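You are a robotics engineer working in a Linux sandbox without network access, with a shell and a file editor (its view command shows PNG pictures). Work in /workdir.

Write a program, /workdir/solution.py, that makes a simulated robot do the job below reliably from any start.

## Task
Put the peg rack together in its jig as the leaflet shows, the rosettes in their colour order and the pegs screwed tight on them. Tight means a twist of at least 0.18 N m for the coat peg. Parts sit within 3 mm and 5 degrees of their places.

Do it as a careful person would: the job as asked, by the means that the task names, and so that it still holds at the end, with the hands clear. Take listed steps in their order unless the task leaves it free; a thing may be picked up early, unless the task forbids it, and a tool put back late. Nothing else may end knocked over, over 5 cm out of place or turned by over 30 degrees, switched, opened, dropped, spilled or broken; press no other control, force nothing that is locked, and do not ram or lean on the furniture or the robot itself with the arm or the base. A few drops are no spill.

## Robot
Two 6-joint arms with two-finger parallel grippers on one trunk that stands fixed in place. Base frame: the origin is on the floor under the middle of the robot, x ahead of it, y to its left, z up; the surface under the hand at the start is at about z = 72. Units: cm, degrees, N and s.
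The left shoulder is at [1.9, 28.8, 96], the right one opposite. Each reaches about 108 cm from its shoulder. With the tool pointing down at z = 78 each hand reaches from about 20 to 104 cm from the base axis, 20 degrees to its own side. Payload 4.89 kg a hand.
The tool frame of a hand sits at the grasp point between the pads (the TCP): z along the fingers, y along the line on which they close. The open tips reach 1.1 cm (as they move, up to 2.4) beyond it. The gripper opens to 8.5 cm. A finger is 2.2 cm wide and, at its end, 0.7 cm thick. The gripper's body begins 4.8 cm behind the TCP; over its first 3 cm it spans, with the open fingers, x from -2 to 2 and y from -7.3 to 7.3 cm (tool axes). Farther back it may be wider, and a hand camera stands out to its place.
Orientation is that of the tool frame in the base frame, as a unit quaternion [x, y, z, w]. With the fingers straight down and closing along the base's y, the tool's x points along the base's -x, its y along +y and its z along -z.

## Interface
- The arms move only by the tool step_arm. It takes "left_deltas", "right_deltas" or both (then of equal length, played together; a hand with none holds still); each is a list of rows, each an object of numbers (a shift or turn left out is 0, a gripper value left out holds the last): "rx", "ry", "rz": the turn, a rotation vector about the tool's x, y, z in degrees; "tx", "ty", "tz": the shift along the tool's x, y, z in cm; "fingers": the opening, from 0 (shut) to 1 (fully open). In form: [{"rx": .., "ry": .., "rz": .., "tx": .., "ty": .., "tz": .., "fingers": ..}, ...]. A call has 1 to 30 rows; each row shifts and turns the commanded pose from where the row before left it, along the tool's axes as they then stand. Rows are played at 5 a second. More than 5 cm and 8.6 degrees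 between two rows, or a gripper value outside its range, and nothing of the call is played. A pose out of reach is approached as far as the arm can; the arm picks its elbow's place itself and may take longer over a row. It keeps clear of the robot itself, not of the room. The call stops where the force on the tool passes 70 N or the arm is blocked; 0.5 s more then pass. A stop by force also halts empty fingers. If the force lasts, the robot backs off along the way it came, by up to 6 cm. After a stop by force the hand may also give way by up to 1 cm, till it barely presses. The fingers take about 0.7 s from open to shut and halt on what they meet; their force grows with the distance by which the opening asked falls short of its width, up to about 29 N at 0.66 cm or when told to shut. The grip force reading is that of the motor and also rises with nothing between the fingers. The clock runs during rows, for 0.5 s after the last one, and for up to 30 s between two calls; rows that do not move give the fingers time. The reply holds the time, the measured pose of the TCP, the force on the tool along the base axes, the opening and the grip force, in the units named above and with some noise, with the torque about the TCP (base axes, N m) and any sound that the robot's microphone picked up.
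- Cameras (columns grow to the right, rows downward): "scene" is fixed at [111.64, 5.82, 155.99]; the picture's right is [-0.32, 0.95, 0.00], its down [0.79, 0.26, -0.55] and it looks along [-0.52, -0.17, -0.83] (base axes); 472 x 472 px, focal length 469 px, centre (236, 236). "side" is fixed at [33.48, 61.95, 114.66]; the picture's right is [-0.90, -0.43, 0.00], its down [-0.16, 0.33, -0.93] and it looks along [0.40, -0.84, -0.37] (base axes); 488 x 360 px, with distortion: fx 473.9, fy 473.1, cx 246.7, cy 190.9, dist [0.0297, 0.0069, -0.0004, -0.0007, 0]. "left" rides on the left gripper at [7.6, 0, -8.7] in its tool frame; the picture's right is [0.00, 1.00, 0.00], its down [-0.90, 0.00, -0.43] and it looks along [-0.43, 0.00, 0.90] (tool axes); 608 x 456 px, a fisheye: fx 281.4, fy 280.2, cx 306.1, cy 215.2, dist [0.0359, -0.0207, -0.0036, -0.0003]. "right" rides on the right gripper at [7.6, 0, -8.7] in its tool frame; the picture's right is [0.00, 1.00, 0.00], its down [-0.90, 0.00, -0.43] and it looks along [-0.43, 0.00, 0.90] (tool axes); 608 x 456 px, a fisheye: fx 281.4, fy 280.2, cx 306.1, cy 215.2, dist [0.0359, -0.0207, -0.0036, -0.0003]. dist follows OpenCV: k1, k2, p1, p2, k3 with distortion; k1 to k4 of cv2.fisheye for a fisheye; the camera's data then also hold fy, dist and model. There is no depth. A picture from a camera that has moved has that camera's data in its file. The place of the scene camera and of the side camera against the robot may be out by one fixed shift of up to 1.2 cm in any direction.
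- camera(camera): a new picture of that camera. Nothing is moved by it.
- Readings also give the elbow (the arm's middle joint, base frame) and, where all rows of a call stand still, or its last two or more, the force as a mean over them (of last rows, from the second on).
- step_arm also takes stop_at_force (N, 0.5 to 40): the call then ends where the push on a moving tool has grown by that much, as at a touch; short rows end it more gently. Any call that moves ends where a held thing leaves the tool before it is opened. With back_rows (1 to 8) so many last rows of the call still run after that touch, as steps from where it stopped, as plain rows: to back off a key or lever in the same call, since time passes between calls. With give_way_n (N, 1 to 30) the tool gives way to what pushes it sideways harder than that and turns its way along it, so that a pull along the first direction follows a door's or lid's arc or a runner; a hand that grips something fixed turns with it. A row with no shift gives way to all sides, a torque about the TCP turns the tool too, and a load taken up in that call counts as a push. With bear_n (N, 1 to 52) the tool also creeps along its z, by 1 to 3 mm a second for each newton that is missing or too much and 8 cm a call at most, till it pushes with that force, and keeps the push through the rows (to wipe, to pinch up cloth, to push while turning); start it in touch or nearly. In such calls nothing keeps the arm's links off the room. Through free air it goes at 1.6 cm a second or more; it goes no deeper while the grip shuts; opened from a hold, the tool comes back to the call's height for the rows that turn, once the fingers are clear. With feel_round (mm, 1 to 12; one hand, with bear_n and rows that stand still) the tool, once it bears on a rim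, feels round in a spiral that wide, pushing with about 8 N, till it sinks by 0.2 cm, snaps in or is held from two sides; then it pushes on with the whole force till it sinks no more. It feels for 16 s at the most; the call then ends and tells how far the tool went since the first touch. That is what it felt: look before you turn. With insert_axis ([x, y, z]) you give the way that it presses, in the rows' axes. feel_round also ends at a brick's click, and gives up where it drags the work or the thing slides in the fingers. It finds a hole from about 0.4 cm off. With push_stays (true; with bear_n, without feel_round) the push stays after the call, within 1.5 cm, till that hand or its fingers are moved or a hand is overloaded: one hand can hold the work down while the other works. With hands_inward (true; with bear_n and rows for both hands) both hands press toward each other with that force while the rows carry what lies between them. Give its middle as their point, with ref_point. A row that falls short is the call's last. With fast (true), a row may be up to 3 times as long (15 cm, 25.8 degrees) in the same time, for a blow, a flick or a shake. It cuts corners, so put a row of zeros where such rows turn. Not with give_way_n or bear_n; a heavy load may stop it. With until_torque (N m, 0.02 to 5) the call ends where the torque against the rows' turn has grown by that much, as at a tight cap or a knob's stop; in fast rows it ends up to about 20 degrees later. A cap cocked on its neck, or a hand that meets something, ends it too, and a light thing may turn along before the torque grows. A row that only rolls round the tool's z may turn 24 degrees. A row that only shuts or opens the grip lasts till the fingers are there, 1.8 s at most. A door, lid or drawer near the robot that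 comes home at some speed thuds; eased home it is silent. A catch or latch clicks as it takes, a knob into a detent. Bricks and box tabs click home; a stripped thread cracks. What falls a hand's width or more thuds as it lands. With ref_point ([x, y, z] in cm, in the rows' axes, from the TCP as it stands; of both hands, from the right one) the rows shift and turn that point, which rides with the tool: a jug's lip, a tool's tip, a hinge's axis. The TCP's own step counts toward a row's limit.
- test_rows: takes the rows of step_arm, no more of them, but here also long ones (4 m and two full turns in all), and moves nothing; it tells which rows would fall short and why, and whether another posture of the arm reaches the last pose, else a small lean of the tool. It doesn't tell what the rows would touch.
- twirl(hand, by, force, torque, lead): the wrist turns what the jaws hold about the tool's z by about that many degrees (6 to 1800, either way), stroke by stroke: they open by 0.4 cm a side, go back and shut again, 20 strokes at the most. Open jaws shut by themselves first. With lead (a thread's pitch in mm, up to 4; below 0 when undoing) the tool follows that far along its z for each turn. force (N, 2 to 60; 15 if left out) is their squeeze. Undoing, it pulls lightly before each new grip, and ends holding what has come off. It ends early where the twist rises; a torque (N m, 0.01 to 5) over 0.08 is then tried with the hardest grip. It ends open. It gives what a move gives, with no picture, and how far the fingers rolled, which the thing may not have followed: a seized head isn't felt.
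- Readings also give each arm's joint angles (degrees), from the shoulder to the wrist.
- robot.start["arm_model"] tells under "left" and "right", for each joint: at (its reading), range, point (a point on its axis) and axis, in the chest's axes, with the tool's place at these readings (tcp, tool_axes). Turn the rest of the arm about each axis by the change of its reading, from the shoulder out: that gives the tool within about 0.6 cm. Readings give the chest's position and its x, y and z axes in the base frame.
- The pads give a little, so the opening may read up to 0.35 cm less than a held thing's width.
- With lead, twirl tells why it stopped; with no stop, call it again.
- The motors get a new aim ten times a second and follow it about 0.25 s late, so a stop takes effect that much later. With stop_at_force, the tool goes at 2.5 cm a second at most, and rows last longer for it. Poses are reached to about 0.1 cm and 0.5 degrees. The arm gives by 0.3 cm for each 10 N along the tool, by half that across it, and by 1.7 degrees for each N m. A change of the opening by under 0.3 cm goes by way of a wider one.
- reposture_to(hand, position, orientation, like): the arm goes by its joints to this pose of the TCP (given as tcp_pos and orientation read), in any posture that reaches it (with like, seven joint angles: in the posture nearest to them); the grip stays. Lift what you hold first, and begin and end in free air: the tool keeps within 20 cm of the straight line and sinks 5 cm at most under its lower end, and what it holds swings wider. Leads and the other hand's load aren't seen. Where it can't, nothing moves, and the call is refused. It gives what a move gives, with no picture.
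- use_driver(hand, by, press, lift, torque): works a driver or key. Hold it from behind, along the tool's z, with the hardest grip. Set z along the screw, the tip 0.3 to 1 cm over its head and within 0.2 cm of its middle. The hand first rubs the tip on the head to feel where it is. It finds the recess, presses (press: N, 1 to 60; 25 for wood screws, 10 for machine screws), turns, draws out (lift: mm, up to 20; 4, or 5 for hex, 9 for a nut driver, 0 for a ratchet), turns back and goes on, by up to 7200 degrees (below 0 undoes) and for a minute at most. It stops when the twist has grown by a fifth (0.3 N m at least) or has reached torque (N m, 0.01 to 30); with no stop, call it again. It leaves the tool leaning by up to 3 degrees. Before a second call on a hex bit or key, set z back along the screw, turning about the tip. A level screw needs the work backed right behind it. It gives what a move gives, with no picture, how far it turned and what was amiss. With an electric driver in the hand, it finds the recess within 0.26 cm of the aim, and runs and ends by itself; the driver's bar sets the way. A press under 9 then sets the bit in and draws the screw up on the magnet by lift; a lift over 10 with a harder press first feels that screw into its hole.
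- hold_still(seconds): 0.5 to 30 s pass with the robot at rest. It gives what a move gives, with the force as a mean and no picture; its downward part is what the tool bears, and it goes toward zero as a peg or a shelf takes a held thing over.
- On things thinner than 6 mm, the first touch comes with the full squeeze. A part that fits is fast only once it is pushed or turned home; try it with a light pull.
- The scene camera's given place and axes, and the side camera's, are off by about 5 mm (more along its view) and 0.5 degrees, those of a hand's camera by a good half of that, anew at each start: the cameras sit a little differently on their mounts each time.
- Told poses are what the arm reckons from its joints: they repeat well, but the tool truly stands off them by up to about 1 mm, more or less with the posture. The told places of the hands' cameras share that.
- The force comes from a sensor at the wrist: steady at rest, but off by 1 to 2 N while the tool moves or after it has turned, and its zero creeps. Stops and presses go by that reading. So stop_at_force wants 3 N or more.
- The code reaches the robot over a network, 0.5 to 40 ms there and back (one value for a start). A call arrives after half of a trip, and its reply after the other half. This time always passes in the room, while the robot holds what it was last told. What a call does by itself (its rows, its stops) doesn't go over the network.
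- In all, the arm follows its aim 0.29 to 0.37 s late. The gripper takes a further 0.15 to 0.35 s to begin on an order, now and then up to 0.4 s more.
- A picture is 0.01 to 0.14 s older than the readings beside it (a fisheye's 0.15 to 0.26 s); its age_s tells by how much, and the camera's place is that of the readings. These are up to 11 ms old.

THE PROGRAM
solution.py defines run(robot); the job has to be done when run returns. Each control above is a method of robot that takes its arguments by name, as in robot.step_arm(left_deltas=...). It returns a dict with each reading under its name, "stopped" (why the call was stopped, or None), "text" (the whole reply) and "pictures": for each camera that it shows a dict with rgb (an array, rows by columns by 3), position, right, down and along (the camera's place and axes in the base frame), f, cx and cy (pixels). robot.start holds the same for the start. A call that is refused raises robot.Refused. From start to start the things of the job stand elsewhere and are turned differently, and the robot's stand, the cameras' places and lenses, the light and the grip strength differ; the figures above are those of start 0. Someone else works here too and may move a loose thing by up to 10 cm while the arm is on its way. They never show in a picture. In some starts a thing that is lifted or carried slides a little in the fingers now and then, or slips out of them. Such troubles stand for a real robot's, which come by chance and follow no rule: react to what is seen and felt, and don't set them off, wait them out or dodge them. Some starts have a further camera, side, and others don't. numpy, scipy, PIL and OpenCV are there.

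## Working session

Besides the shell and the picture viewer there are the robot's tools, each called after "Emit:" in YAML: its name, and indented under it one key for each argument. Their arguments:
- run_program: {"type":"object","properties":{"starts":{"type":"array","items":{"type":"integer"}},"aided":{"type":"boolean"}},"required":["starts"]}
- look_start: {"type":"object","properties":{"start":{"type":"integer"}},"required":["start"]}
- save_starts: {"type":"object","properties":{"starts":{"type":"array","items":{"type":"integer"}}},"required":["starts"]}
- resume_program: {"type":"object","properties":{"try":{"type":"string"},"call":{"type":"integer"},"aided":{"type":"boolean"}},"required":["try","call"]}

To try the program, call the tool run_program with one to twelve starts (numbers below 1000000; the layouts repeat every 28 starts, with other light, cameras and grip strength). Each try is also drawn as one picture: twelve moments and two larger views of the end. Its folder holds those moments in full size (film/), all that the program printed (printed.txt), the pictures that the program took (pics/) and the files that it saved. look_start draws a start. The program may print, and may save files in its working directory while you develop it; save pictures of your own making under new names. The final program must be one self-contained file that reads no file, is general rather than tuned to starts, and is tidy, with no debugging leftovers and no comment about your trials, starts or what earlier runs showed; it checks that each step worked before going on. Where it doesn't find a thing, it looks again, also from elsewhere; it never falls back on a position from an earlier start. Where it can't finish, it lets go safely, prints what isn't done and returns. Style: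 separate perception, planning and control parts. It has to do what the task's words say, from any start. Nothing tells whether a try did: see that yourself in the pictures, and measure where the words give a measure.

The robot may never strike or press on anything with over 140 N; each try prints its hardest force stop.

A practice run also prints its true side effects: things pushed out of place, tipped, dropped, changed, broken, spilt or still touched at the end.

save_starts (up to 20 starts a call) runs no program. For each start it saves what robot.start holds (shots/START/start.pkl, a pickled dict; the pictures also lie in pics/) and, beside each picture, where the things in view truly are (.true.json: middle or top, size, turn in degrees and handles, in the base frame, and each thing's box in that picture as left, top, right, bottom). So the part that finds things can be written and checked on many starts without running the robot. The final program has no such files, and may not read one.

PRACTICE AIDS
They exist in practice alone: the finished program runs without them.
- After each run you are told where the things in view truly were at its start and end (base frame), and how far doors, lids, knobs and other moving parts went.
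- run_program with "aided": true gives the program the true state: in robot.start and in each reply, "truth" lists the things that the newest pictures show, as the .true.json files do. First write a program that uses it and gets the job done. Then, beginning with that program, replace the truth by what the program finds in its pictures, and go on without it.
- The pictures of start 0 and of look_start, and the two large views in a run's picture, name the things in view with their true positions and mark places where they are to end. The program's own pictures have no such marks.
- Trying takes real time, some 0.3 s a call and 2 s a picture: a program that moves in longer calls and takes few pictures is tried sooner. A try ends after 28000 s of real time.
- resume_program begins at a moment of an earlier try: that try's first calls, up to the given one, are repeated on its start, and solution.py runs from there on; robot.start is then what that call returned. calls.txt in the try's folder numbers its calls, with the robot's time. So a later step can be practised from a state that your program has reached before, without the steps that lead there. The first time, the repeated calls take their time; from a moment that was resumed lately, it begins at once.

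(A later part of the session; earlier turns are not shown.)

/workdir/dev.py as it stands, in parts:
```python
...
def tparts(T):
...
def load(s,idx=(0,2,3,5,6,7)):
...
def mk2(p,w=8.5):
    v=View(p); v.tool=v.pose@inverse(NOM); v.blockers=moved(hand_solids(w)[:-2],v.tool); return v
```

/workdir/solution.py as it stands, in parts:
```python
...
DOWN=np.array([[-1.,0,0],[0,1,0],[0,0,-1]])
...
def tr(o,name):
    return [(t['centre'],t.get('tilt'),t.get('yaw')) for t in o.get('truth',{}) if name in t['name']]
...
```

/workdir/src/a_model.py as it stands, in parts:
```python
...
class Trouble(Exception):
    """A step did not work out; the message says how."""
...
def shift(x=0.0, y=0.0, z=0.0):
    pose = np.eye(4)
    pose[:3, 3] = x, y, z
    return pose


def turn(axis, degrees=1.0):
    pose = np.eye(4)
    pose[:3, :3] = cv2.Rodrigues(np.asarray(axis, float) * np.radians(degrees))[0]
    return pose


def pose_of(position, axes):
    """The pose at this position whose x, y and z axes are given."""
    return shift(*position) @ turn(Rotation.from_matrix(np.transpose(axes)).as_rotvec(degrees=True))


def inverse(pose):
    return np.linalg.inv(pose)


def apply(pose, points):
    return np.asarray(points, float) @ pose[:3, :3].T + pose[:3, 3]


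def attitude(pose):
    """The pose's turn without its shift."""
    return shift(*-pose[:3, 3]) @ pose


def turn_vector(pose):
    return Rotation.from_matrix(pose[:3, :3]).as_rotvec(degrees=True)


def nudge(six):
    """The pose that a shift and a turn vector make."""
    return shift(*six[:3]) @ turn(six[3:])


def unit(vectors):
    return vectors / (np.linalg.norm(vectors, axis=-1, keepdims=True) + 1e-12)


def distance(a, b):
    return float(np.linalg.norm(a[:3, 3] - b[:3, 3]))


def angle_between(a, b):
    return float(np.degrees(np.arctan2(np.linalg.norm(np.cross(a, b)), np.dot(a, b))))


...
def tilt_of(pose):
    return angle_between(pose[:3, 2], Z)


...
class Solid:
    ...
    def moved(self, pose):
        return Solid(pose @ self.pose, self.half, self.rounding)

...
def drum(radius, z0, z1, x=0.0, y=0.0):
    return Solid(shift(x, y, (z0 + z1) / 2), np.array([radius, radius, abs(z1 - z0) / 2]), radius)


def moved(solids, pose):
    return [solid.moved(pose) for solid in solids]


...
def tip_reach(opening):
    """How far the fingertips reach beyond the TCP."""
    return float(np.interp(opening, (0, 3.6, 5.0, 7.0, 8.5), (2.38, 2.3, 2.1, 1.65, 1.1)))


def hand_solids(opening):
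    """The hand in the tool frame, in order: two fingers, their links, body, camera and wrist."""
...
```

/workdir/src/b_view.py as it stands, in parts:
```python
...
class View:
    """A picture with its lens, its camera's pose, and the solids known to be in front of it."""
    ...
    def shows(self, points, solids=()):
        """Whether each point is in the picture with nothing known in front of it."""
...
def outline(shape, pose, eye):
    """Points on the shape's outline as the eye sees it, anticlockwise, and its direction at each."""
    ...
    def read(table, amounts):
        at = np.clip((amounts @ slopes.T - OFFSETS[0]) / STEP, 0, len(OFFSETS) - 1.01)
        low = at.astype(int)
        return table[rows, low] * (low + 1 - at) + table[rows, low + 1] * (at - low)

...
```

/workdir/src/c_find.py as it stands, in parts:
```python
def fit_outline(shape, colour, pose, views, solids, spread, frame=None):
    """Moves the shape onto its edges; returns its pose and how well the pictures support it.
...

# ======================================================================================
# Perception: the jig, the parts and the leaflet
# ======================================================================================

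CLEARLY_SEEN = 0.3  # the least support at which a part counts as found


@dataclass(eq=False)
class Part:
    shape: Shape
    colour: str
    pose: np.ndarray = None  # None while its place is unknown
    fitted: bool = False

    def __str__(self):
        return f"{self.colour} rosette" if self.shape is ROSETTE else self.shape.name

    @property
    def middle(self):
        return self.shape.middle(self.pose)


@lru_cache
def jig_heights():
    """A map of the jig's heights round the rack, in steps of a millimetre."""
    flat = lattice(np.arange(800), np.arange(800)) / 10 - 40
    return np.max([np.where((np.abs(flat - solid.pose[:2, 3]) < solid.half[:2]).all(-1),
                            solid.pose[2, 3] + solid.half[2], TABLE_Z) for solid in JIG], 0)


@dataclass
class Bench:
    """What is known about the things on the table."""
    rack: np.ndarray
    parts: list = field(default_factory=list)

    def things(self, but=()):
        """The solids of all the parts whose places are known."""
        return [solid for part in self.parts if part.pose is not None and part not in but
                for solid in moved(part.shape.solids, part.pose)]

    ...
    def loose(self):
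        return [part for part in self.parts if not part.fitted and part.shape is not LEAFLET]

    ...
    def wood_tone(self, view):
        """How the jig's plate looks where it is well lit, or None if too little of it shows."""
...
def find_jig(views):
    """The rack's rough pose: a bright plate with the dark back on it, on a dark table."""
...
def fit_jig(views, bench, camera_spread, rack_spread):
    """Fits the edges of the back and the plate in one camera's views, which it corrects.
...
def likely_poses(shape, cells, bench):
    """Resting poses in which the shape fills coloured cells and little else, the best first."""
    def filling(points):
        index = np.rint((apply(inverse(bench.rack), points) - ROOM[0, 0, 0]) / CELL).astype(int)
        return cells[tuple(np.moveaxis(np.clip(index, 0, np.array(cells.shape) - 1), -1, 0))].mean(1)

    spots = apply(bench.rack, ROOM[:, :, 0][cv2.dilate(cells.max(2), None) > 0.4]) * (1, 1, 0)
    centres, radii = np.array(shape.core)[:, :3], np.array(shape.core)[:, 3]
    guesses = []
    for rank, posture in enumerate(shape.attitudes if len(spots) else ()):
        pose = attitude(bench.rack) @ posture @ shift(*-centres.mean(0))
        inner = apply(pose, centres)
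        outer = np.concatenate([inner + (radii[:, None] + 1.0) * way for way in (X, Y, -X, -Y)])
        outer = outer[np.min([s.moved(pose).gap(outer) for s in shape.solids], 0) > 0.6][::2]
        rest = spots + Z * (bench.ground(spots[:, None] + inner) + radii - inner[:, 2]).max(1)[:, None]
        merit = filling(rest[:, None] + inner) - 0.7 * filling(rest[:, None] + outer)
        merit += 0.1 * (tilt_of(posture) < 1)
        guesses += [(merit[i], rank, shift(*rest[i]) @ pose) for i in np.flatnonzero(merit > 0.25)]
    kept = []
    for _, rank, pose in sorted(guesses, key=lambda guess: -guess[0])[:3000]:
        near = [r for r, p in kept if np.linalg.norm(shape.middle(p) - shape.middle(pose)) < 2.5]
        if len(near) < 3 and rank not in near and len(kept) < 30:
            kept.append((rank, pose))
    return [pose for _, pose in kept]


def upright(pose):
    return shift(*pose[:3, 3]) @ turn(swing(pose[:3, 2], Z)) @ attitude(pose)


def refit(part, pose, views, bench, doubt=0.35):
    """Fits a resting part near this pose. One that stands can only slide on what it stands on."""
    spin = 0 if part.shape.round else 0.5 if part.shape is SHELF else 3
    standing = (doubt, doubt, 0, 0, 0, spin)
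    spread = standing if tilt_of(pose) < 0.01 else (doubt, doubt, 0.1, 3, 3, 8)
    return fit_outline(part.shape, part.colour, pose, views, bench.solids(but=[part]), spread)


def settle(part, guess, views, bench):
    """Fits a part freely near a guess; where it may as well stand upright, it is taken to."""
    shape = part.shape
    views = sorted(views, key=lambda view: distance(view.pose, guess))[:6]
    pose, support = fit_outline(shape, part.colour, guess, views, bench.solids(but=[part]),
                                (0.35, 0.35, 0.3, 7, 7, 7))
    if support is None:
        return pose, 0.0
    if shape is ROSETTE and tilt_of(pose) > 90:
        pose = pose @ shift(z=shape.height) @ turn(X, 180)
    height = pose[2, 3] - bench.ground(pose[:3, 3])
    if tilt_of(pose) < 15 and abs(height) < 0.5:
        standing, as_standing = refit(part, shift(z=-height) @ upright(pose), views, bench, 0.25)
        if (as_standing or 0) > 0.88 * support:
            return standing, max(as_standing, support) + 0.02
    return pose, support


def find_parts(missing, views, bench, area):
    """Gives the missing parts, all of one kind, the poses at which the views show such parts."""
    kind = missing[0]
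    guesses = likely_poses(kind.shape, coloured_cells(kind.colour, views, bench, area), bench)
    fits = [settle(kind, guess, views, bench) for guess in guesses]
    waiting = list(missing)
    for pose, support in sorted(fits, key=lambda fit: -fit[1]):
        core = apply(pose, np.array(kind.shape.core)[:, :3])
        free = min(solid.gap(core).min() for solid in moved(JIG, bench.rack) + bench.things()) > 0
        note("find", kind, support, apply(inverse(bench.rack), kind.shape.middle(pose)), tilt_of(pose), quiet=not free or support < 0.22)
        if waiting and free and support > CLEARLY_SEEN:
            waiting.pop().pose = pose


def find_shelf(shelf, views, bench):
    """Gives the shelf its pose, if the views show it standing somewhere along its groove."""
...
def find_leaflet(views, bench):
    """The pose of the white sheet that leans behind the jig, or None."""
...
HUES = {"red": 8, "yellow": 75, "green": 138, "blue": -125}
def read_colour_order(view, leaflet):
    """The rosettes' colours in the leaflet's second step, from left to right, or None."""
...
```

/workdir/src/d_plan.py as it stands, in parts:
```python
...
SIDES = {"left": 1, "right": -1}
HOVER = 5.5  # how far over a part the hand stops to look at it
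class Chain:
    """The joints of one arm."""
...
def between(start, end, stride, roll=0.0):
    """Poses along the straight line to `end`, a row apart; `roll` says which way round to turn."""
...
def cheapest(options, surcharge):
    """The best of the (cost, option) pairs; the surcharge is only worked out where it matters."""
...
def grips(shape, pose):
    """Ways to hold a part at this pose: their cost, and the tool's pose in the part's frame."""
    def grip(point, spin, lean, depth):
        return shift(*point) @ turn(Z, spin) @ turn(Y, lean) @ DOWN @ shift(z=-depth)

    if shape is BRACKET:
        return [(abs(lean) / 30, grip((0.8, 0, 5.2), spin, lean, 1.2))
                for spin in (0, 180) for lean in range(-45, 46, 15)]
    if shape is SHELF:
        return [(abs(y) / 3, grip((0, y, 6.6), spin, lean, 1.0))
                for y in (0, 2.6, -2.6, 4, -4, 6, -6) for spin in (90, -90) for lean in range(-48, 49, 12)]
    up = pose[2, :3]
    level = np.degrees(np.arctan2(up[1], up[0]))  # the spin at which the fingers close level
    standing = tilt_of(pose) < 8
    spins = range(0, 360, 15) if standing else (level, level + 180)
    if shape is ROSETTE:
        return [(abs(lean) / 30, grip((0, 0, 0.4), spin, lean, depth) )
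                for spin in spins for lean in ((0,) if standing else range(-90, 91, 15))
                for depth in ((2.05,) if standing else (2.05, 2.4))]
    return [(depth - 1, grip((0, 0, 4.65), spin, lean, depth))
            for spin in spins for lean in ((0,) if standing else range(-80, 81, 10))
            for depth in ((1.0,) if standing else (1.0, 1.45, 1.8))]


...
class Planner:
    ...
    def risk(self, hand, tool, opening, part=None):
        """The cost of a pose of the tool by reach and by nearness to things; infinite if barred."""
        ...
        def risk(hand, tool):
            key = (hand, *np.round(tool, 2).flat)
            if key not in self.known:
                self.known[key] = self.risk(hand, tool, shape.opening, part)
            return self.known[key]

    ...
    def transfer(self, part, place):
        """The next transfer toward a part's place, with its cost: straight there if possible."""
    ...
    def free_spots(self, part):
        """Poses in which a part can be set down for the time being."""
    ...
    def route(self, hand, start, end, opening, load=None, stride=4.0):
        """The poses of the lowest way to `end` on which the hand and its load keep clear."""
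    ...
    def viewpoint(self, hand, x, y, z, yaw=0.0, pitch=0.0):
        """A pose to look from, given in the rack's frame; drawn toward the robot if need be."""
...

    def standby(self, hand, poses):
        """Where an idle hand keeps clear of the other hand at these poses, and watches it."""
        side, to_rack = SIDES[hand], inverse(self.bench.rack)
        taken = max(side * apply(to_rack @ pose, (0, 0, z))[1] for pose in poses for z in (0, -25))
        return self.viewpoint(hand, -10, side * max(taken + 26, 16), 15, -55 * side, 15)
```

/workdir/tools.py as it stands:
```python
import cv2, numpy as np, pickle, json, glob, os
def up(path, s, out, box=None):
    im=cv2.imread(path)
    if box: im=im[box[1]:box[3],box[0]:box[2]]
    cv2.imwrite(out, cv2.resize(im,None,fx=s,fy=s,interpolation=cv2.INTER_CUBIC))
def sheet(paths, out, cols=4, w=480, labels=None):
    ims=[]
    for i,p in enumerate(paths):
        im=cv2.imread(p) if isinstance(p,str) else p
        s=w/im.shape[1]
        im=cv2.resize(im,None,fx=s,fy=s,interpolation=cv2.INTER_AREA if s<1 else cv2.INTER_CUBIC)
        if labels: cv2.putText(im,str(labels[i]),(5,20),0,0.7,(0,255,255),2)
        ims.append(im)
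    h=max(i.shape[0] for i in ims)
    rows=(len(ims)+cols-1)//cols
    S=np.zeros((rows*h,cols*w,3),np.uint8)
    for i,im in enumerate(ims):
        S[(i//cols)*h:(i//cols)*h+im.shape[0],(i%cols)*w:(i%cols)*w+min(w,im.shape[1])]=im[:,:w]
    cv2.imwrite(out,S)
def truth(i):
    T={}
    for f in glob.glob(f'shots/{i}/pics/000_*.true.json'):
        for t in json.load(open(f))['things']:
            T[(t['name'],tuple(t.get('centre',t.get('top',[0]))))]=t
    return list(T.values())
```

```bash
cd /workdir && python3 - <<'EOF'
s=open('src/d_plan.py').read()
a=s.index("    def standby(")
s=s[:a]+'''    def standby(self, hand, poses):
        """Where an idle hand is clear of the other hand at these poses, and sees the last one."""
        side, poses = SIDES[hand], [inverse(self.bench.rack) @ pose for pose in poses]
        taken = max(side * pose[1, 3] + 25 * np.hypot(*pose[:2, 2]) for pose in poses)
        x, y = -11, side * max(taken + 23, 12)
        facing = np.degrees(np.arctan2(poses[-1][1, 3] - y, max(poses[-1][0, 3] - x, 8)))
        return self.viewpoint(hand, x, y, 13, facing, 36)
'''
s=s.replace("depth) )","depth))").replace('''@lru_cache
def hand_skin''','''def backed_off(tool, by):
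    """The tool drawn back upward in the plane of its pads."""
    return shift(*by * unit(Z - tool[2, 1] * tool[:3, 1])) @ tool


@lru_cache
def hand_skin''')
open('src/d_plan.py','w').write(s)
s=open('src/c_find.py').read()
s=s.replace('''    fitted: bool = False

''','''    fitted: bool = False
    last_seen: np.ndarray = None

''',1).replace('''        return self.shape.middle(self.pose)

''','''        return self.shape.middle(self.pose)

    def lose(self):
        self.last_seen, self.pose, self.fitted = self.middle, None, False

''',1)
s=s.replace('''        merit = filling(rest[:, None] + inner) - 0.7 * filling(rest[:, None] + outer)
        merit += 0.1 * (tilt_of(posture) < 1)
''','''        rest = np.vstack([rest, rest + Z])  # on the jig itself, or on top of another part
        merit = filling(rest[:, None] + inner) - 0.7 * filling(rest[:, None] + outer)
        merit[:len(spots)] += 0.2 if tilt_of(posture) < 1 else 0.08
''')
s=s.replace('''def settle(''','''def is_gone(part, view, bench):
    """Whether the view plainly shows the part's last place, and no such part in it."""
    if np.linalg.norm(view.pose[:3, 3] - part.middle) > 36:
        return False
    points, _ = outline(part.shape, part.pose, view.pose[:3, 3])
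    if view.shows(points, bench.solids(but=[part])).mean() < 0.6:
        return False
    support = refit(part, part.pose, [view], bench, 0.15)[1]
    note("gone?", part, support, apply(inverse(bench.rack), part.middle), quiet=support is None or support > 0.22)
    return support is not None and support < 0.13


def settle(''')
open('src/c_find.py','w').write(s)

open('src/e_control.py','w').write('''

# ======================================================================================
# Control: moving the arms, gripping, seating and screwing
# ======================================================================================

STILL = [{}, {}]  # rows that let the hand come to rest before a picture
TIGHT, AIMED_TWIST = 0.18, 0.27  # N m
PITCH, THREAD = 0.1, 0.4  # the thread's advance per turn, and its length


class Body:
    """The robot with its newest readings."""

    def __init__(self, robot):
        self.robot, self.reply = robot, robot.start
        chest = pose_of(robot.start["chest position"], robot.start["chest axes"])
        self.arms = {hand: Arm(self, hand, Chain(robot.start["arm_model"][hand], chest))
                     for hand in SIDES}

    def play(self, rows, **options):
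        """Plays each hand's rows; returns why they were stopped, or None."""
        count, stopped = max(map(len, rows.values())), None
        for first in range(0, count, 30):
            deltas = {f"{hand}_deltas": (own + [{}] * count)[first:min(first + 30, count)]
                      for hand, own in rows.items()}
            self.reply = self.robot.step_arm(**deltas, **options)
            stopped = self.reply["stopped"]
            for arm in self.arms.values():
                arm.check_load()
            if stopped:
                break
        return stopped

    def view(self, camera, picture=None):
        """A camera's view, new unless a picture is given, with the hands as its blockers."""
        view = View(picture or self.robot.camera(camera=camera)["pictures"][camera])
        for hand, arm in self.arms.items():
            solids = moved(hand_solids(arm.width), arm.pose)
            view.blockers += solids[:-2] if hand == camera else solids
        if camera in self.arms:
            view.pose = view.pose @ self.arms[camera].mount
        return view


class Arm:
    def __init__(self, body, hand, chain):
        self.body, self.hand, self.chain = body, hand, chain
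        self.mount = shift()  # how its camera sits off the told pose
        self.drift = shift()  # how the tool stands off the told pose, by the last picture
        self.wood = None  # the jig's tone in the last picture
        self.load, self.grip = None, None

    def reading(self, name):
        return self.body.reply[f"{self.hand}_{name}"]

    @property
    def pose(self):
        spin = Rotation.from_quat(self.reading("orientation")).as_rotvec(degrees=True)
        return self.drift @ shift(*self.reading("tcp_pos")) @ turn(spin)

    @property
    def width(self):
        return max(0.0, self.reading("grip_width"))

    def rows(self, poses):
        steps = [inverse(a) @ b for a, b in zip([self.pose, *poses], poses)]
        return [dict(zip(("tx", "ty", "tz", "rx", "ry", "rz"), map(float, (*s[:3, 3], *turn_vector(s)))))
                for s in steps]

    def play(self, rows, **options):
        return self.body.play({self.hand: rows}, **options)

    def glide(self, end, stride=2.0, **options):
        return self.play(self.rows(between(self.pose, end, stride)), **options)

    def feel(self, end, stride=0.25):
        """Goes toward the pose until something is touched; returns whether it was."""
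        return bool(self.glide(end, stride, stop_at_force=4))

    def check_load(self):
        """Moves the held part along with the hand, and notices when it is no longer held well."""
        part = self.load
        if part is None:
            return
        part.pose = self.pose @ inverse(self.grip)
        if self.width < 0.35:
            self.load = None
            part.lose()
            raise Trouble(f"the {part} slipped out of the fingers")
        if abs(self.width - part.shape.width) > 0.45:
            raise Trouble(f"the {part} sits badly in the fingers")

    def set_fingers(self, opening, then=()):
        self.load = None
        return self.play([{"fingers": opening / FULL_OPENING}, *then])

    def pick(self, part, grip):
        """From right over a part, with open fingers, takes it and lifts it."""
        tool = part.pose @ grip
        self.glide(backed_off(tool, 3.8 if part.shape.width < 1 else 3.0))
        if self.feel(tool, 0.5) and distance(self.pose, tool) > 0.3:
            part.lose()
            raise Trouble(f"the fingers met something on their way round the {part}")
        self.set_fingers(0)
        note("gripped", part, self.width, six(inverse(tool) @ self.pose))
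        if not -0.4 < self.width - part.shape.width < 0.25:
            self.set_fingers(max(part.shape.opening, min(self.width + 1, FULL_OPENING)))
            part.lose()
            raise Trouble(f"the fingers did not close on the {part}")
        self.load, self.grip = part, grip
        if self.glide(backed_off(tool, 3.5), 1.2):
            raise Trouble(f"the {part} did not lift")

    def height_over(self, goal):
        return self.load.pose[2, 3] - goal[2, 3]

    def seat(self, goal, entry, force):
        """Lowers the held part the last `entry` onto a stud or into a slot; True once it is home."""
        self.glide(shift(z=entry + 0.6) @ goal @ self.grip, 1.0)
        touched = self.feel(shift(z=-0.5) @ goal @ self.grip)
        note("seat touch", touched, self.height_over(goal))
        if self.height_over(goal) > 0.25:
            down = [float(v) for v in -self.pose[2, :3]]
            self.play([{}] * 3, bear_n=force, feel_round=4, insert_axis=down)
            note("seat felt", six(inverse(goal) @ self.load.pose))
        return touched and abs(self.height_over(goal)) < 0.3

    def release(self):
        """Opens the fingers and draws them up, clear of the part."""
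        opening = min(max(self.load.shape.opening, self.width + 1), FULL_OPENING)
        rise = self.rows(between(self.pose, backed_off(self.pose, HOVER), 1.5))
        self.set_fingers(opening, rise + STILL)

    def roll_rows(self, to):
        """Rows that roll the tool until its wrist joint stands at this angle, counted clockwise."""
        by = to - self.chain.roll_sign * self.reading("joint angles")[-1]
        count = int(abs(by) // 24) + 1
        return [{"rz": float(by / count)}] * count

    def twist(self, readings=1):
        """The torque about the vertical at the wrist, as a mean of so many readings."""
        values = [self.reading("moment")[2]]
        for _ in range(readings - 1):
            self.play([{}])
            values.append(self.reading("moment")[2])
        return float(np.mean(values))

    def regrip(self, peg, roll):
        """Lets go of an upright peg, rolls back, and takes its head again squarely."""
        self.set_fingers(PEG.width + 1.3, self.roll_rows(roll))
        tool = shift(*apply(peg, (0, 0, PEG.height))) @ attitude(upright(self.pose @ DOWN) @ DOWN)
        self.play(self.rows(between(self.pose, tool, 1.0)) + [{}, {"fingers": 0.0}])
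        if abs(self.width - PEG.width) > 0.4:
            raise Trouble("the peg is no longer on its stud")

    def run_down(self, seated):
        """Turns the peg that stands on its stud until it begins to bind."""
        for stroke in range(9):
            self.regrip(shift(z=max(0.0, THREAD - PITCH * (stroke + 0.5))) @ seated, -160)
            if self.play(self.roll_rows(160), until_torque=0.1):
                note("binds in stroke", stroke, self.reading("joint angles")[-1])
                return
        raise Trouble("the peg does not take the thread")

    def tighten(self, seated):
        """Turns the peg on in small steps up to the aimed twist, and lets go; returns the twist."""
        self.regrip(seated, float(np.clip(self.chain.roll_sign * self.reading("joint angles")[-1], -160, 80)))
        slack, twists = self.twist(2), [0.0]
        while len(twists) < 9 and np.mean(twists[-2:]) < AIMED_TWIST:
            self.play([{"rz": 4.0}] * 2)
            twists.append(self.twist() - slack)
        loaded = self.twist(3)
        self.set_fingers(PEG.opening)
        twist = loaded - self.twist(3)
        note("twists", np.array(twists), twist)
        return twist

    def screw(self, seated):
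        """Screws the peg that stands on its stud tight, and draws the hand up."""
        best = 0.0
        self.run_down(seated)
        for _ in range(4):
            twist = self.tighten(seated)
            best = max(best, twist)
            if twist > TIGHT + 0.04:
                break
            if twist < 0.1:
                self.run_down(seated)
        self.play(self.rows(between(self.pose, backed_off(self.pose, HOVER), 1.5)) + STILL)
        return best
''')

open('src/f_job.py','w').write('''

# ======================================================================================
# The job
# ======================================================================================

# Where the left hand looks from (x, y, z and yaw in the rack's frame); the right one mirrors it.
SURVEYS = ([(-9, 30, 17, 0), (0, 22, 15, 80), (8, 29, 17, 0), (0, 19, 15, -80), (-8, 14, 19, 0)],
           [(-14, 13, 15, 0), (-13, 24, 14, -40), (-2, 40, 20, 0), (9, 22, 20, -40), (3, 13, 16, 0)])
ROUND_A_SPOT = ((-6, 0), (3, 7), (3, -7))
NEAR_THE_JIG = box(-24, 26, -50, 44, -5, 10)


@dataclass(eq=False)
class Place:
    """Where a part belongs."""
    shape: Shape
    colour: str
    pose: np.ndarray
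    entry: float  # how far it sinks between meeting its stud or slot and coming to rest
    done: bool = False

    def holds(self, part):
        """Whether the part sits here, as far as pictures can tell."""
        off = inverse(self.pose) @ part.pose
        turned_by = tilt_of(off) if self.shape.round else np.linalg.norm(turn_vector(off))
        return np.linalg.norm(part.middle - self.shape.middle(self.pose)) < 0.35 and turned_by < 6


class Job:
    def __init__(self, robot):
        self.body = Body(robot)
        self.arms = self.body.arms
        self.bench = Bench(None)
        self.planner = Planner({hand: arm.chain for hand, arm in self.arms.items()}, self.bench)
        self.places = []

    # ---------------------------------------------------------------- moving about

    def other(self, arm):
        return next(other for other in self.arms.values() if other is not arm)

    def travel(self, ends, opening=None):
        """Takes each arm in `ends` to its pose by a clear way; empty fingers open as asked."""
        for _ in range(3):
            rows = {}
            for arm, end in ends.items():
                way = self.planner.route(arm.hand, arm.pose, end, max(arm.width, opening or 0),
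                                         arm.load, 3.0 if arm.load else 4.0)
                rows[arm.hand] = arm.rows(way) + [dict(row) for row in STILL]
                if opening is not None:
                    rows[arm.hand][0]["fingers"] = opening / FULL_OPENING
            if self.body.play(rows):
                raise Trouble("an arm was stopped on its way")
            ends = {arm: end for arm, end in ends.items() if distance(arm.pose, end) > 0.6
                    or np.linalg.norm(turn_vector(inverse(end) @ arm.pose)) > 2}
            if not ends:
                return
            note("fell short", [six(inverse(end) @ arm.pose) for arm, end in ends.items()])
        raise Trouble("an arm did not get to where it was sent")

    def make_room(self, arm, poses):
        """Sends the other arm to where it is out of the way of these poses."""
        other = self.other(arm)
        end = self.planner.standby(other.hand, [arm.pose, *poses][1:])
        if distance(end, arm.pose) < 24:
            self.travel({arm: self.planner.standby(arm.hand, [end])}, FULL_OPENING)
        if distance(other.pose, end) > 2 or angle_between(other.pose[:3, 2], end[:3, 2]) > 5:
            self.travel({other: end}, FULL_OPENING)

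    # ---------------------------------------------------------------- looking

    def snap(self, arm):
        view = self.body.view(arm.hand)
        tones = (self.bench.wood_tone(view), arm.wood, np.median(view.tones, (0, 1)))
        view.wood = arm.wood = next(tone for tone in tones if tone is not None)
        return view

    def look(self, arm):
        """A new view, aligned with the rack by the edges of the back and the jig."""
        view = self.snap(arm)
        _, rack, support = fit_jig([view], self.bench, np.zeros(6), (0.1, 0.1, 0, 0, 0, 0.12))
        arm.drift = self.bench.rack @ inverse(rack) if support > 0.3 else shift()
        view.pose = arm.drift @ view.pose
        arm.check_load()
        note("look", arm.hand, support, six(inverse(rack) @ self.bench.rack)[[0, 1, 5]], view=view, job=self)
        return view

    def survey(self, stations, look):
        """Both hands look from several places; returns each arm's views."""
        views = {arm: [] for arm in self.arms.values()}
        for x, y, z, yaw in stations:
            self.travel({self.arms[hand]: self.planner.viewpoint(hand, x, side * y, z, side * yaw)
                         for hand, side in SIDES.items()}, FULL_OPENING)
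            for arm in views:
                views[arm].append(look(arm))
        return views

    def find_rack(self):
        """Finds the rack, and how the hands' cameras sit; returns the views taken for it."""
        views = [self.body.view(*named) for named in self.body.robot.start["pictures"].items()]
        for stations in (SURVEYS[0], SURVEYS[0], SURVEYS[0] + SURVEYS[1]):
            self.bench.rack = find_jig(views)
            if self.bench.rack is None:
                self.body.play({hand: arm.rows(between(arm.pose, shift(0, 6 * SIDES[hand], 3) @ arm.pose, 3))
                                + STILL for hand, arm in self.arms.items()})
                views = [self.body.view(camera) for camera in ("scene", *SIDES)]
                continue
            taken = self.survey(stations, self.snap)
            views = [view for own in taken.values() for view in own]
            if self.calibrate(taken):
                self.feel_height()
                self.calibrate(taken)
                return views
        raise Trouble("the jig is not to be seen")

    def calibrate(self, views):
        """Fits the cameras' mounts and the rack's pose to each arm's views; True if they fit."""
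        fits = {arm: fit_jig(own, self.bench, (0.35, 0.35, 0.35, 0.5, 0.5, 0.5), (0.8, 0.8, 0, 0, 0, 1.2))
                for arm, own in views.items()}
        (_, one, support), (_, two, also) = fits.values()
        note("calibrate", *[(six(m), six(r), round(s, 2)) for m, r, s in fits.values()])
        if min(support, also) < 0.4 or distance(one, two) > 0.5:
            return False
        for arm, (mount, _, _) in fits.items():
            arm.mount = arm.mount @ mount
        apart = inverse(one) @ two
        self.bench.rack = one @ nudge(np.r_[apart[:3, 3], turn_vector(apart)] / 2)
        return True

    def feel_height(self):
        """Corrects the rack's height by a light touch of shut fingers on the back."""
        spots = [(0, (hand, self.bench.rack @ shift(1.5, 14 * side, tip_reach(0)) @ DOWN))
                 for hand, side in SIDES.items()]
        _, choice = cheapest(spots, lambda spot: self.planner.risk(spot[0], shift(z=2) @ spot[1], 0))
        if choice is None:
            raise Trouble("the rack is out of reach")
        arm, touch = self.arms[choice[0]], choice[1]
        self.travel({arm: shift(z=12) @ touch}, 0)
        arm.glide(shift(z=2.5) @ touch)
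        if not arm.feel(shift(z=-2.5) @ touch, 0.3):
            raise Trouble("the back is not where it was seen")
        note("height", arm.pose[2, 3] - touch[2, 3])
        self.bench.rack = shift(z=arm.pose[2, 3] - touch[2, 3]) @ self.bench.rack
        arm.glide(shift(z=12) @ touch, 4.0)

    def missing(self):
        return [part for part in self.bench.parts if part.pose is None]

    def review(self, views):
        """Forgets the places of loose parts that the views show to be there no longer."""
        for part in self.bench.loose():
            if part.pose is not None and sum(is_gone(part, v, self.bench) for v in views) > len(views) / 3:
                part.lose()

    def find_missing(self, views, area):
        for (shape, _), group in itertools.groupby(self.missing(), lambda p: (p.shape, p.colour)):
            parts = list(group)
            if shape is LEAFLET:
                parts[0].pose = find_leaflet(views, self.bench)
            elif shape is SHELF:
                find_shelf(parts[0], views, self.bench)
            else:
                find_parts(parts, views, self.bench, area)

    def search(self):
        """Finds the missing parts: first round where each was last seen, then all over the table."""
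        for part in self.missing():
            if part.pose is None and part.last_seen is not None:
                x, y, _ = apply(inverse(self.bench.rack), part.last_seen)
                arm = self.arms["left" if part.last_seen[1] > 0 else "right"]
                stations = [self.planner.viewpoint(arm.hand, x + dx, y + dy, 14) for dx, dy in ROUND_A_SPOT]
                self.make_room(arm, stations)
                views = []
                for station in stations:
                    self.travel({arm: station}, FULL_OPENING)
                    views.append(self.look(arm))
                self.review(views)
                self.find_missing(views, drum(17, -5, 10, x, y).moved(self.bench.rack))
        for stations in SURVEYS[::-1]:
            if self.missing():
                views = [view for own in self.survey(stations, self.look).values() for view in own]
                self.find_missing(views, NEAR_THE_JIG.moved(self.bench.rack))
        if self.missing():
            raise Trouble("not found: " + ", ".join(map(str, self.missing())))

    def read_leaflet(self, leaflet):
        """The rosettes' colours from left to right, as the leaflet shows them."""
        arm = self.arms["left"]
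        for back, aside in ((9, 0), (7, 3), (12, -3)):
            x, y, z = apply(inverse(self.bench.rack) @ leaflet.pose, SHEET_ROSETTES.mean(0))
            station = self.planner.viewpoint(arm.hand, x - back, y + aside, z + 7, pitch=40)
            self.make_room(arm, [upright(station @ DOWN) @ DOWN])
            self.travel({arm: station}, FULL_OPENING)
            view = self.snap(arm)
            pose, support = fit_outline(LEAFLET, "paper", leaflet.pose, [view], [], (0.4, 0.4, 0, 0, 0, 1))
            note("sheet", support, six(inverse(leaflet.pose) @ pose), view=view, job=self)
            order = read_colour_order(view, pose if (support or 0) > CLEARLY_SEEN else leaflet.pose)
            if order:
                return order
            found = find_leaflet([view], self.bench)
            leaflet.pose = leaflet.pose if found is None else found
        raise Trouble("the colour order cannot be read from the leaflet")

    def measure_grip(self, arm):
        """Sees from both hands how the held part sits in the fingers; returns how far it has slid."""
        part = arm.load
        views = [self.look(arm), self.look(self.other(arm))]
        pose, support = fit_held(part, arm.pose, views, self.bench)
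        if support < 0.2:
            raise Trouble(f"the {part} does not show in the fingers as it should")
        slid = np.linalg.norm(apply(pose, part.shape.skin) - apply(part.pose, part.shape.skin), axis=1).max()
        part.pose, arm.grip = pose, inverse(pose) @ arm.pose
        return slid

    # ---------------------------------------------------------------- assembling

    def take(self, part, transfer):
        """Picks a part up, after a close look at whether it is still where it was seen."""
        arm, tool = self.arms[transfer.hand], part.pose @ transfer.grip
        self.make_room(arm, [tool, transfer.goal @ transfer.grip])
        self.travel({arm: backed_off(tool, HOVER)}, part.shape.opening)
        view = self.look(arm)
        pose, support = refit(part, part.pose, [view], self.bench, 0.2)
        note("relook", part, support, six(inverse(part.pose) @ pose))
        if (support or 0) < 0.18 or distance(pose, part.pose) > 0.6:
            part.lose()
        else:
            part.pose = pose
        self.review([view])
        if self.missing():
            raise Trouble(f"the {self.missing()[0]} is not where it was")
        arm.pick(part, transfer.grip)

    def bring(self, arm, hover):
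        """Carries the held part to this pose, allowing for how it has slid in the fingers."""
        for _ in range(3):
            self.travel({arm: hover @ arm.grip})
            if self.measure_grip(arm) < 0.4:
                return

    def set_down(self, arm, spot):
        """Stands the held part on a free spot, or in its groove, and sees where it has come to rest."""
        part, entry = arm.load, 0.0 if arm.load.shape.round else 1.7
        self.bring(arm, shift(z=entry + 1.6) @ spot)
        if entry:
            arm.seat(spot, entry, 10)
        else:
            arm.glide(shift(z=0.7) @ spot @ arm.grip, 1.0)
            arm.feel(shift(z=-0.8) @ spot @ arm.grip, 0.2)
        arm.release()
        part.pose, support = refit(part, spot, [self.look(arm)], self.bench, 0.3)
        note("set down", support, six(inverse(spot) @ part.pose))
        if (support or 0) < 0.25:
            part.lose()

    def insert(self, arm, place):
        """Puts the held part in its place, screws it tight if it is a peg, and checks the result."""
        part = arm.load
        rest = shift(z=THREAD if part.shape is PEG else 0) @ place.pose
        hover = rest @ shift(1.6 if part.shape is SHELF else 0, 0, place.entry + 1.6)
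        for _ in range(3):
            self.bring(arm, hover)
            if arm.seat(rest, place.entry, 10 if part.shape.round else 15):
                break
            arm.glide(shift(z=place.entry + 1.6 - arm.height_over(rest)) @ arm.pose)
        else:
            raise Trouble(f"the {part} does not go into its place")
        if part.shape is PEG:
            part.lose()  # until it binds, it may still come off
            twist = arm.screw(place.pose)
            part.pose, part.fitted, place.done = place.pose, True, twist >= TIGHT
            print(f"A peg is screwed on with {twist:.2f} N m.")
            self.review([self.look(arm)])
            return
        arm.release()
        views = [self.look(arm), self.look(self.other(arm))]
        part.pose, support = fit_outline(part.shape, part.colour, place.pose, views,
                                         self.bench.solids(but=[part]), (0.1, 0.1, 0.15, 1, 1, 1))
        note("placed", part, support, six(inverse(place.pose) @ part.pose))
        if (support or 0) > 0.2 and place.holds(part):
            part.pose, part.fitted, place.done = place.pose, True, True
        else:
            part.lose()
        self.review(views[:1])

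    def advance(self, place):
        """Takes the next step toward filling a place."""
        self.search()
        parts = [p for p in self.bench.loose() if (p.shape, p.colour) == (place.shape, place.colour)]
        for part in parts:
            if part.shape is not PEG and place.holds(part):
                part.pose, part.fitted, place.done = place.pose, True, True
                return
        (cost, transfer), part = min(((self.planner.transfer(p, place.pose), p) for p in parts),
                                     key=lambda choice: choice[0][0])
        if transfer is None:
            part.lose()
            raise Trouble(f"there is no way to take hold of the {part}")
        note("==== transfer", part, cost, transfer.hand, transfer.final, six(inverse(self.bench.rack) @ part.pose @ transfer.grip @ DOWN), six(inverse(self.bench.rack) @ transfer.goal @ transfer.grip @ DOWN))
        self.take(part, transfer)
        if transfer.final:
            self.insert(self.arms[transfer.hand], place)
        else:
            self.set_down(self.arms[transfer.hand], transfer.goal)

    def let_go(self):
        """Sets down whatever is held, on a free spot if one is in reach, and lifts the hands."""
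        for arm in self.arms.values():
            part = arm.load
            if part:
                spots = [(distance(spot, part.pose) / 30, spot @ turn(Z, part.shape.round * turn_vector(inverse(spot) @ upright(part.pose))[2]) @ arm.grip)
                         for spot in self.planner.free_spots(part)]
                _, tool = cheapest(spots, lambda t: self.planner.risk(arm.hand, t, part.shape.opening, part))
                if tool is not None:
                    self.make_room(arm, [arm.pose, tool])
                    self.travel({arm: shift(z=3) @ tool})
                arm.feel(shift(z=-14) @ arm.pose, 0.3)
                arm.release()
                part.lose()
            low = self.bench.rack[2, 3] + 10 - arm.pose[2, 3]
            if low > 1:
                arm.set_fingers(min(arm.width + 0.8, FULL_OPENING))
                arm.glide(backed_off(arm.pose, low))

    def fill(self, place):
        """Works at a place until its part sits in it, starting over after any trouble."""
        for _ in range(12):
            try:
                self.let_go()
                self.advance(place)
            except Trouble as trouble:
                print(f"Trouble: {trouble}.")
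                note("trouble", str(trouble), job=self)
            if any(part.fitted and place.holds(part) for part in self.bench.parts if part.shape is place.shape):
                return
        raise Trouble(f"the {place.shape.name} could not be fitted")

    def assemble(self):
        views = self.find_rack()
        leaflet = Part(LEAFLET, "paper")
        self.bench.parts += ([Part(SHELF, "wood"), leaflet] + [Part(BRACKET, "ply") for _ in BRACKET_YS]
                             + [Part(PEG, "peg") for _ in STUD_YS] + [Part(ROSETTE, hue) for hue in HUES])
        self.find_missing(views, NEAR_THE_JIG.moved(self.bench.rack))
        self.search()
        rack = self.bench.rack
        self.places = (
            [Place(ROSETTE, colour, rack @ shift(STUD_X, y), STUD_TOP)
             for colour, y in zip(self.read_leaflet(leaflet), STUD_YS)][::-1]
            + [Place(PEG, "peg", rack @ shift(STUD_X, y, ROSETTE.height), STUD_TOP - ROSETTE.height - THREAD)
               for y in STUD_YS]
            + [Place(BRACKET, "ply", rack @ shift(BRACKET_X, y, -TAB), TAB) for y in BRACKET_YS]
            + [Place(SHELF, "wood", rack @ shift(SHELF_X, 0, -TAB), TAB)])
        for place in self.places:
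            self.fill(place)

    def withdraw(self):
        """Ends with empty hands, well clear of the rack."""
        if self.bench.rack is not None:
            self.let_go()
            self.travel({self.arms[hand]: self.planner.viewpoint(hand, -14, 30 * side, 22)
                         for hand, side in SIDES.items()}, FULL_OPENING)
            note("end", job=self)

    def report(self):
        undone = [str(Part(place.shape, place.colour)) for place in self.places if not place.done]
        if not self.places:
            print("Not done: no part is fitted.")
        elif undone:
            print("Not done: " + ", ".join(undone) + ".")
        else:
            print("The rack is assembled.")


def run(robot):
    job = Job(robot)
    for stage in (job.assemble, job.withdraw):
        try:
            stage()
        except (Trouble, robot.Refused) as trouble:
            print(f"Giving up: {trouble}.")
    job.report()
''')
s=open('src/c_find.py').read()
s=s.replace('''def find_parts(''','''def fit_held(part, tool, views, bench):
    """The pose of a part between the pads, where it can slide and swing, and its support."""
    best, pads = (part.pose, 0.0), tool @ shift(z=1.2)
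    for slide, swings in ((0.08, 0.8), (0.4, 5), (0.9, 18)):
        spread = (slide, 0.04, slide, 0.5, swings / (3 if part.shape is SHELF else 1), 0.4)
        pose, support = fit_outline(part.shape, part.colour, part.pose, views,
                                    bench.solids(but=[part]), spread, pads)
        note("held", part, support, six(inverse(pads) @ pose @ inverse(part.pose) @ pads), quiet=(support or 0) <= 1.08 * best[1])
        if (support or 0) > 1.08 * best[1]:
            best = (pose, support)
    return best


def find_parts(''')
open('src/c_find.py','w').write(s)
open('src/z_dev.py','w').write('''

# ---- development hooks ----
import pickle, time, traceback
np.set_printoptions(precision=2, suppress=True, linewidth=250)
DEV = dict(clock=0, n=0, pics=0, truth=None, log=[], t0=time.process_time(), known={})
def six(T): return np.r_[T[:3, 3], turn_vector(T)]
def _near(part):
    T = [t for t in (DEV["truth"] or []) if part.shape.name in t["name"] and (part.shape is not SHELF or "rack" in t["name"]) and (part.shape is not ROSETTE or part.colour in t["name"])]
    return min(T, key=lambda t: np.linalg.norm(t["centre"] - part.middle), default=None)
def note(*a, quiet=False, view=None, job=None):
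    if quiet: return
    txt = " ".join(str(round(float(x), 2)) if isinstance(x, (float, np.floating)) else str(x) for x in a).replace("array", "")
    if a[0] in ("held", "relook", "placed") and a[1].pose is not None:
        t = _near(a[1])
        if t: txt += f" | true-believed {t['centre'] - a[1].middle} tilt {t['tilt']}"
    print(f"[{DEV['n']} p{DEV['pics']} {DEV['clock']:.0f}s]", txt)
    if job is not None:
        DEV["log"].append(dict(tag=a[0], n=DEV["n"], pic=DEV["pics"], truth=DEV["truth"], rack=job.bench.rack,
            parts=[(p.shape.name, p.colour, p.pose, p.fitted) for p in job.bench.parts],
            arms={h: (m.pose, m.width, m.mount, m.drift, m.grip if m.load else None) for h, m in job.arms.items()},
            view=view and dict(lens={k: v for k, v in view.lens.items() if k != "rgb"}, png=cv2.imencode(".png", view.lens["rgb"])[1], pose=view.pose, wood=view.wood, blockers=[(s.pose, s.half, s.rounding) for s in view.blockers])))
class Spy:
    def __init__(s, r): s.r = r; s.start = r.start; s.Refused = r.Refused
    def step_arm(s, **k):
        o = s.r.step_arm(**k); DEV["n"] += 1; DEV["clock"] = o["clock"]
        extra = [l for l in o["text"].split("\\n") if l and not l.startswith(("left", "right", "chest", "clock")) and "as much as was asked" not in l]
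        if extra: note("reply", " | ".join(l[:150].split("; the commanded")[0] for l in extra))
        return o
    def camera(s, **k):
        o = s.r.camera(**k); DEV["n"] += 1; DEV["pics"] += 1; DEV["truth"] = o.get("truth"); return o
_run = run
def run(robot):
    try: _run(Spy(robot))
    except Exception: traceback.print_exc(file=__import__("sys").stdout)
    print("cpu", round(time.process_time() - DEV["t0"]), "clock", DEV["clock"], "pics", DEV["pics"])
    pickle.dump(DEV["log"], open("log.pkl", "wb"))
''')
EOF
cat > build.sh <<'EOF'
#!/bin/bash
# build.sh dev|final
cd /workdir
if [ "$1" = final ]; then cat src/[a-y]_*.py | grep -v '^ *note(' > solution.py; else cat src/[a-z]_*.py > solution.py; fi
python3 -c "import solution" && wc -l solution.py
EOF
chmod +x build.sh; ./build.sh dev
cat > t_p.py <<'EOF'
exec(open('dev.py').read())
def mkplanner(i):
    s=pickle.load(open(f'shots/{i}/start.pkl','rb')); T=truth(i)
    c=[np.array(t['centre'][:2])-({'red':1,'yellow':-11,'blue':-5,'green':7}[t['name'].split()[0]],27) for t in T if 'rosette' in t['name']][0]
    b=Bench(shift(*c,74.7),[p for p in tparts(T) if p.shape in (PEG,)])
    b.parts+=[Part(SHELF,'wood',b.rack@shift(9.8,0,-1.8)),Part(LEAFLET,'paper',b.rack@shift(13,5,-1.97)@turn(Y,22))]+[Part(BRACKET,'ply',b.rack@shift(-12,y,-1.8)@turn(Z,-90)) for y in (0,9,-9)]+[Part(ROSETTE,c,b.rack@shift(x,27,-.8)) for c,x in {'red':1,'yellow':-11,'blue':-5,'green':7}.items()]
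    chest=pose_of(s['chest position'],s['chest axes'])
    return s,b,Planner({h:Chain(s['arm_model'][h],chest) for h in SIDES},b)
if __name__=='__main__':
  for i in map(int,sys.argv[1:]):
    s,b,pl=mkplanner(i); rack=b.rack
    V=[View(p) if n in('scene','side') else mk2(p) for n,p in s['pictures'].items()]; t=time.time(); r=find_jig(V); print(i,rack[:2,3],time.time()-t)
    places=[(ROSETTE,c,rack@shift(STUD_X,y)) for c,y in zip(HUES,STUD_YS)][::-1]+[(PEG,'peg',rack@shift(STUD_X,y,.8)) for y in STUD_YS]+[(BRACKET,'ply',rack@shift(BRACKET_X,y,-TAB)) for y in BRACKET_YS]+[(SHELF,'wood',rack@shift(SHELF_X,0,-TAB))]
    for sh,c,pose in places:
        for k in range(3):
            t=time.time(); P=[p for p in b.loose() if p.shape is sh and p.colour==c]
            if not P: break
            (cost,tr),p=min(((pl.transfer(p,pose),p) for p in P),key=lambda x:x[0][0])
            if tr is None: print('  NONE',p,six(inverse(rack)@p.pose)); break
            f=lambda T:np.int32(np.round(six(inverse(rack)@T@tr.grip@DOWN)))
            if cost>3 or len(sys.argv)<4: print(' ',p,round(cost,1),tr.hand,tr.final,f(p.pose),f(tr.goal),round(time.time()-t,1))
            p.pose=tr.goal
            if tr.final: p.fitted=True; break
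EOF
python3 t_p.py 3 12
```

```text
1633 solution.py
jig 0.64 [82.75  1.75 74.7 ] [0. 0. 0.]
3 [83.5  2. ] 3.9913859367370605
  blue rosette 5.2 left False [-5 27  2  0  0  0] [ 1 -3  2  0  0  0] 3.4
  blue rosette 0.5 right True [ 1 -3  2  0  0  0] [ -3 -14   2   0   0   0] 0.1
  green rosette 0.9 left True [  7  27   2   0   0 -15] [-3 -6  2  0  0  0] 0.1
  yellow rosette 0.4 left True [-11  27   2   0   0   0] [-3  6  2  0  0  0] 0.0
  red rosette 0.1 left True [ 1 27  2  0  0  0] [-3 14  2  0  0  0] 0.0
  peg 3.1 left True [-10 -20   4   0   0   0] [-3 14  6  0  0  0] 14.2
  peg 2.1 right True [  7 -29   4   0   0   0] [-3  6  6  0  0  0] 1.6
  peg 0.5 right True [  1 -33   3   0   0   0] [-3 -6  6  0  0  0] 0.1
  peg 0.4 right True [  8 -38   3   0   0   0] [ -3 -14   6   0   0   0] 0.0
  bracket 0.7 left True [-12   8   5   0   0 -90] [ 2 18  5  0  0  0] 0.1
  bracket 1.3 left True [-12  -1   5   0   0 -90] [2 0 5 0 0 0] 0.1
  bracket 0.7 right True [-12 -10   5   0   0 -90] [  2 -18   5   0   0   0] 0.0
  shelf 5.9 left True [ 10   6   6 -19  19  89] [  4   6   6 -19  19  89] 2.5
jig 0.75 [63.75  1.75 74.7 ] [0. 0. 0.]
12 [63.5  2. ] 4.668853282928467
  blue rosette 1.2 left True [-5 27  2  0  0  0] [ -3 -14   2   0   0   0] 0.0
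  green rosette 0.9 left True [  7  27   2   0   0 -15] [-3 -6  2  0  0  0] 0.1
  yellow rosette 0.4 left True [-11  27   2   0   0   0] [-3  6  2  0  0  0] 0.0
  red rosette 0.1 left True [ 1 27  2  0  0  0] [-3 14  2  0  0  0] 0.0
  peg 0.6 left True [-16  -2   3   0   0   0] [-3 14  6  0  0  0] 31.1
  peg 0.8 right True [-12 -22   4   0   0   0] [-3  6  6  0  0  0] 31.6
  peg 0.6 right True [  9 -31   4   0   0   0] [-3 -6  6  0  0  0] 32.6
  peg 7.0 right False [-19 -37   0   9  -9  90] [ -7 -30   3   0  70   0] 32.8
  peg 0.1 right True [ -8 -30   4   0   0   0] [ -3 -14   6   0   0   0] 0.0
  bracket 0.7 left True [-12   8   5   0   0 -90] [ 2 18  5  0  0  0] 0.1
  bracket 0.8 left True [-12  -1   5   0   0 -90] [2 0 5 0 0 0] 0.0
  bracket 0.7 right True [-12 -10   5   0   0 -90] [  2 -18   5   0   0   0] 0.0
  shelf 2.2 left True [ 10  -3   6   0   0 -90] [  4  -3   6   0   0 -90] 0.6
```

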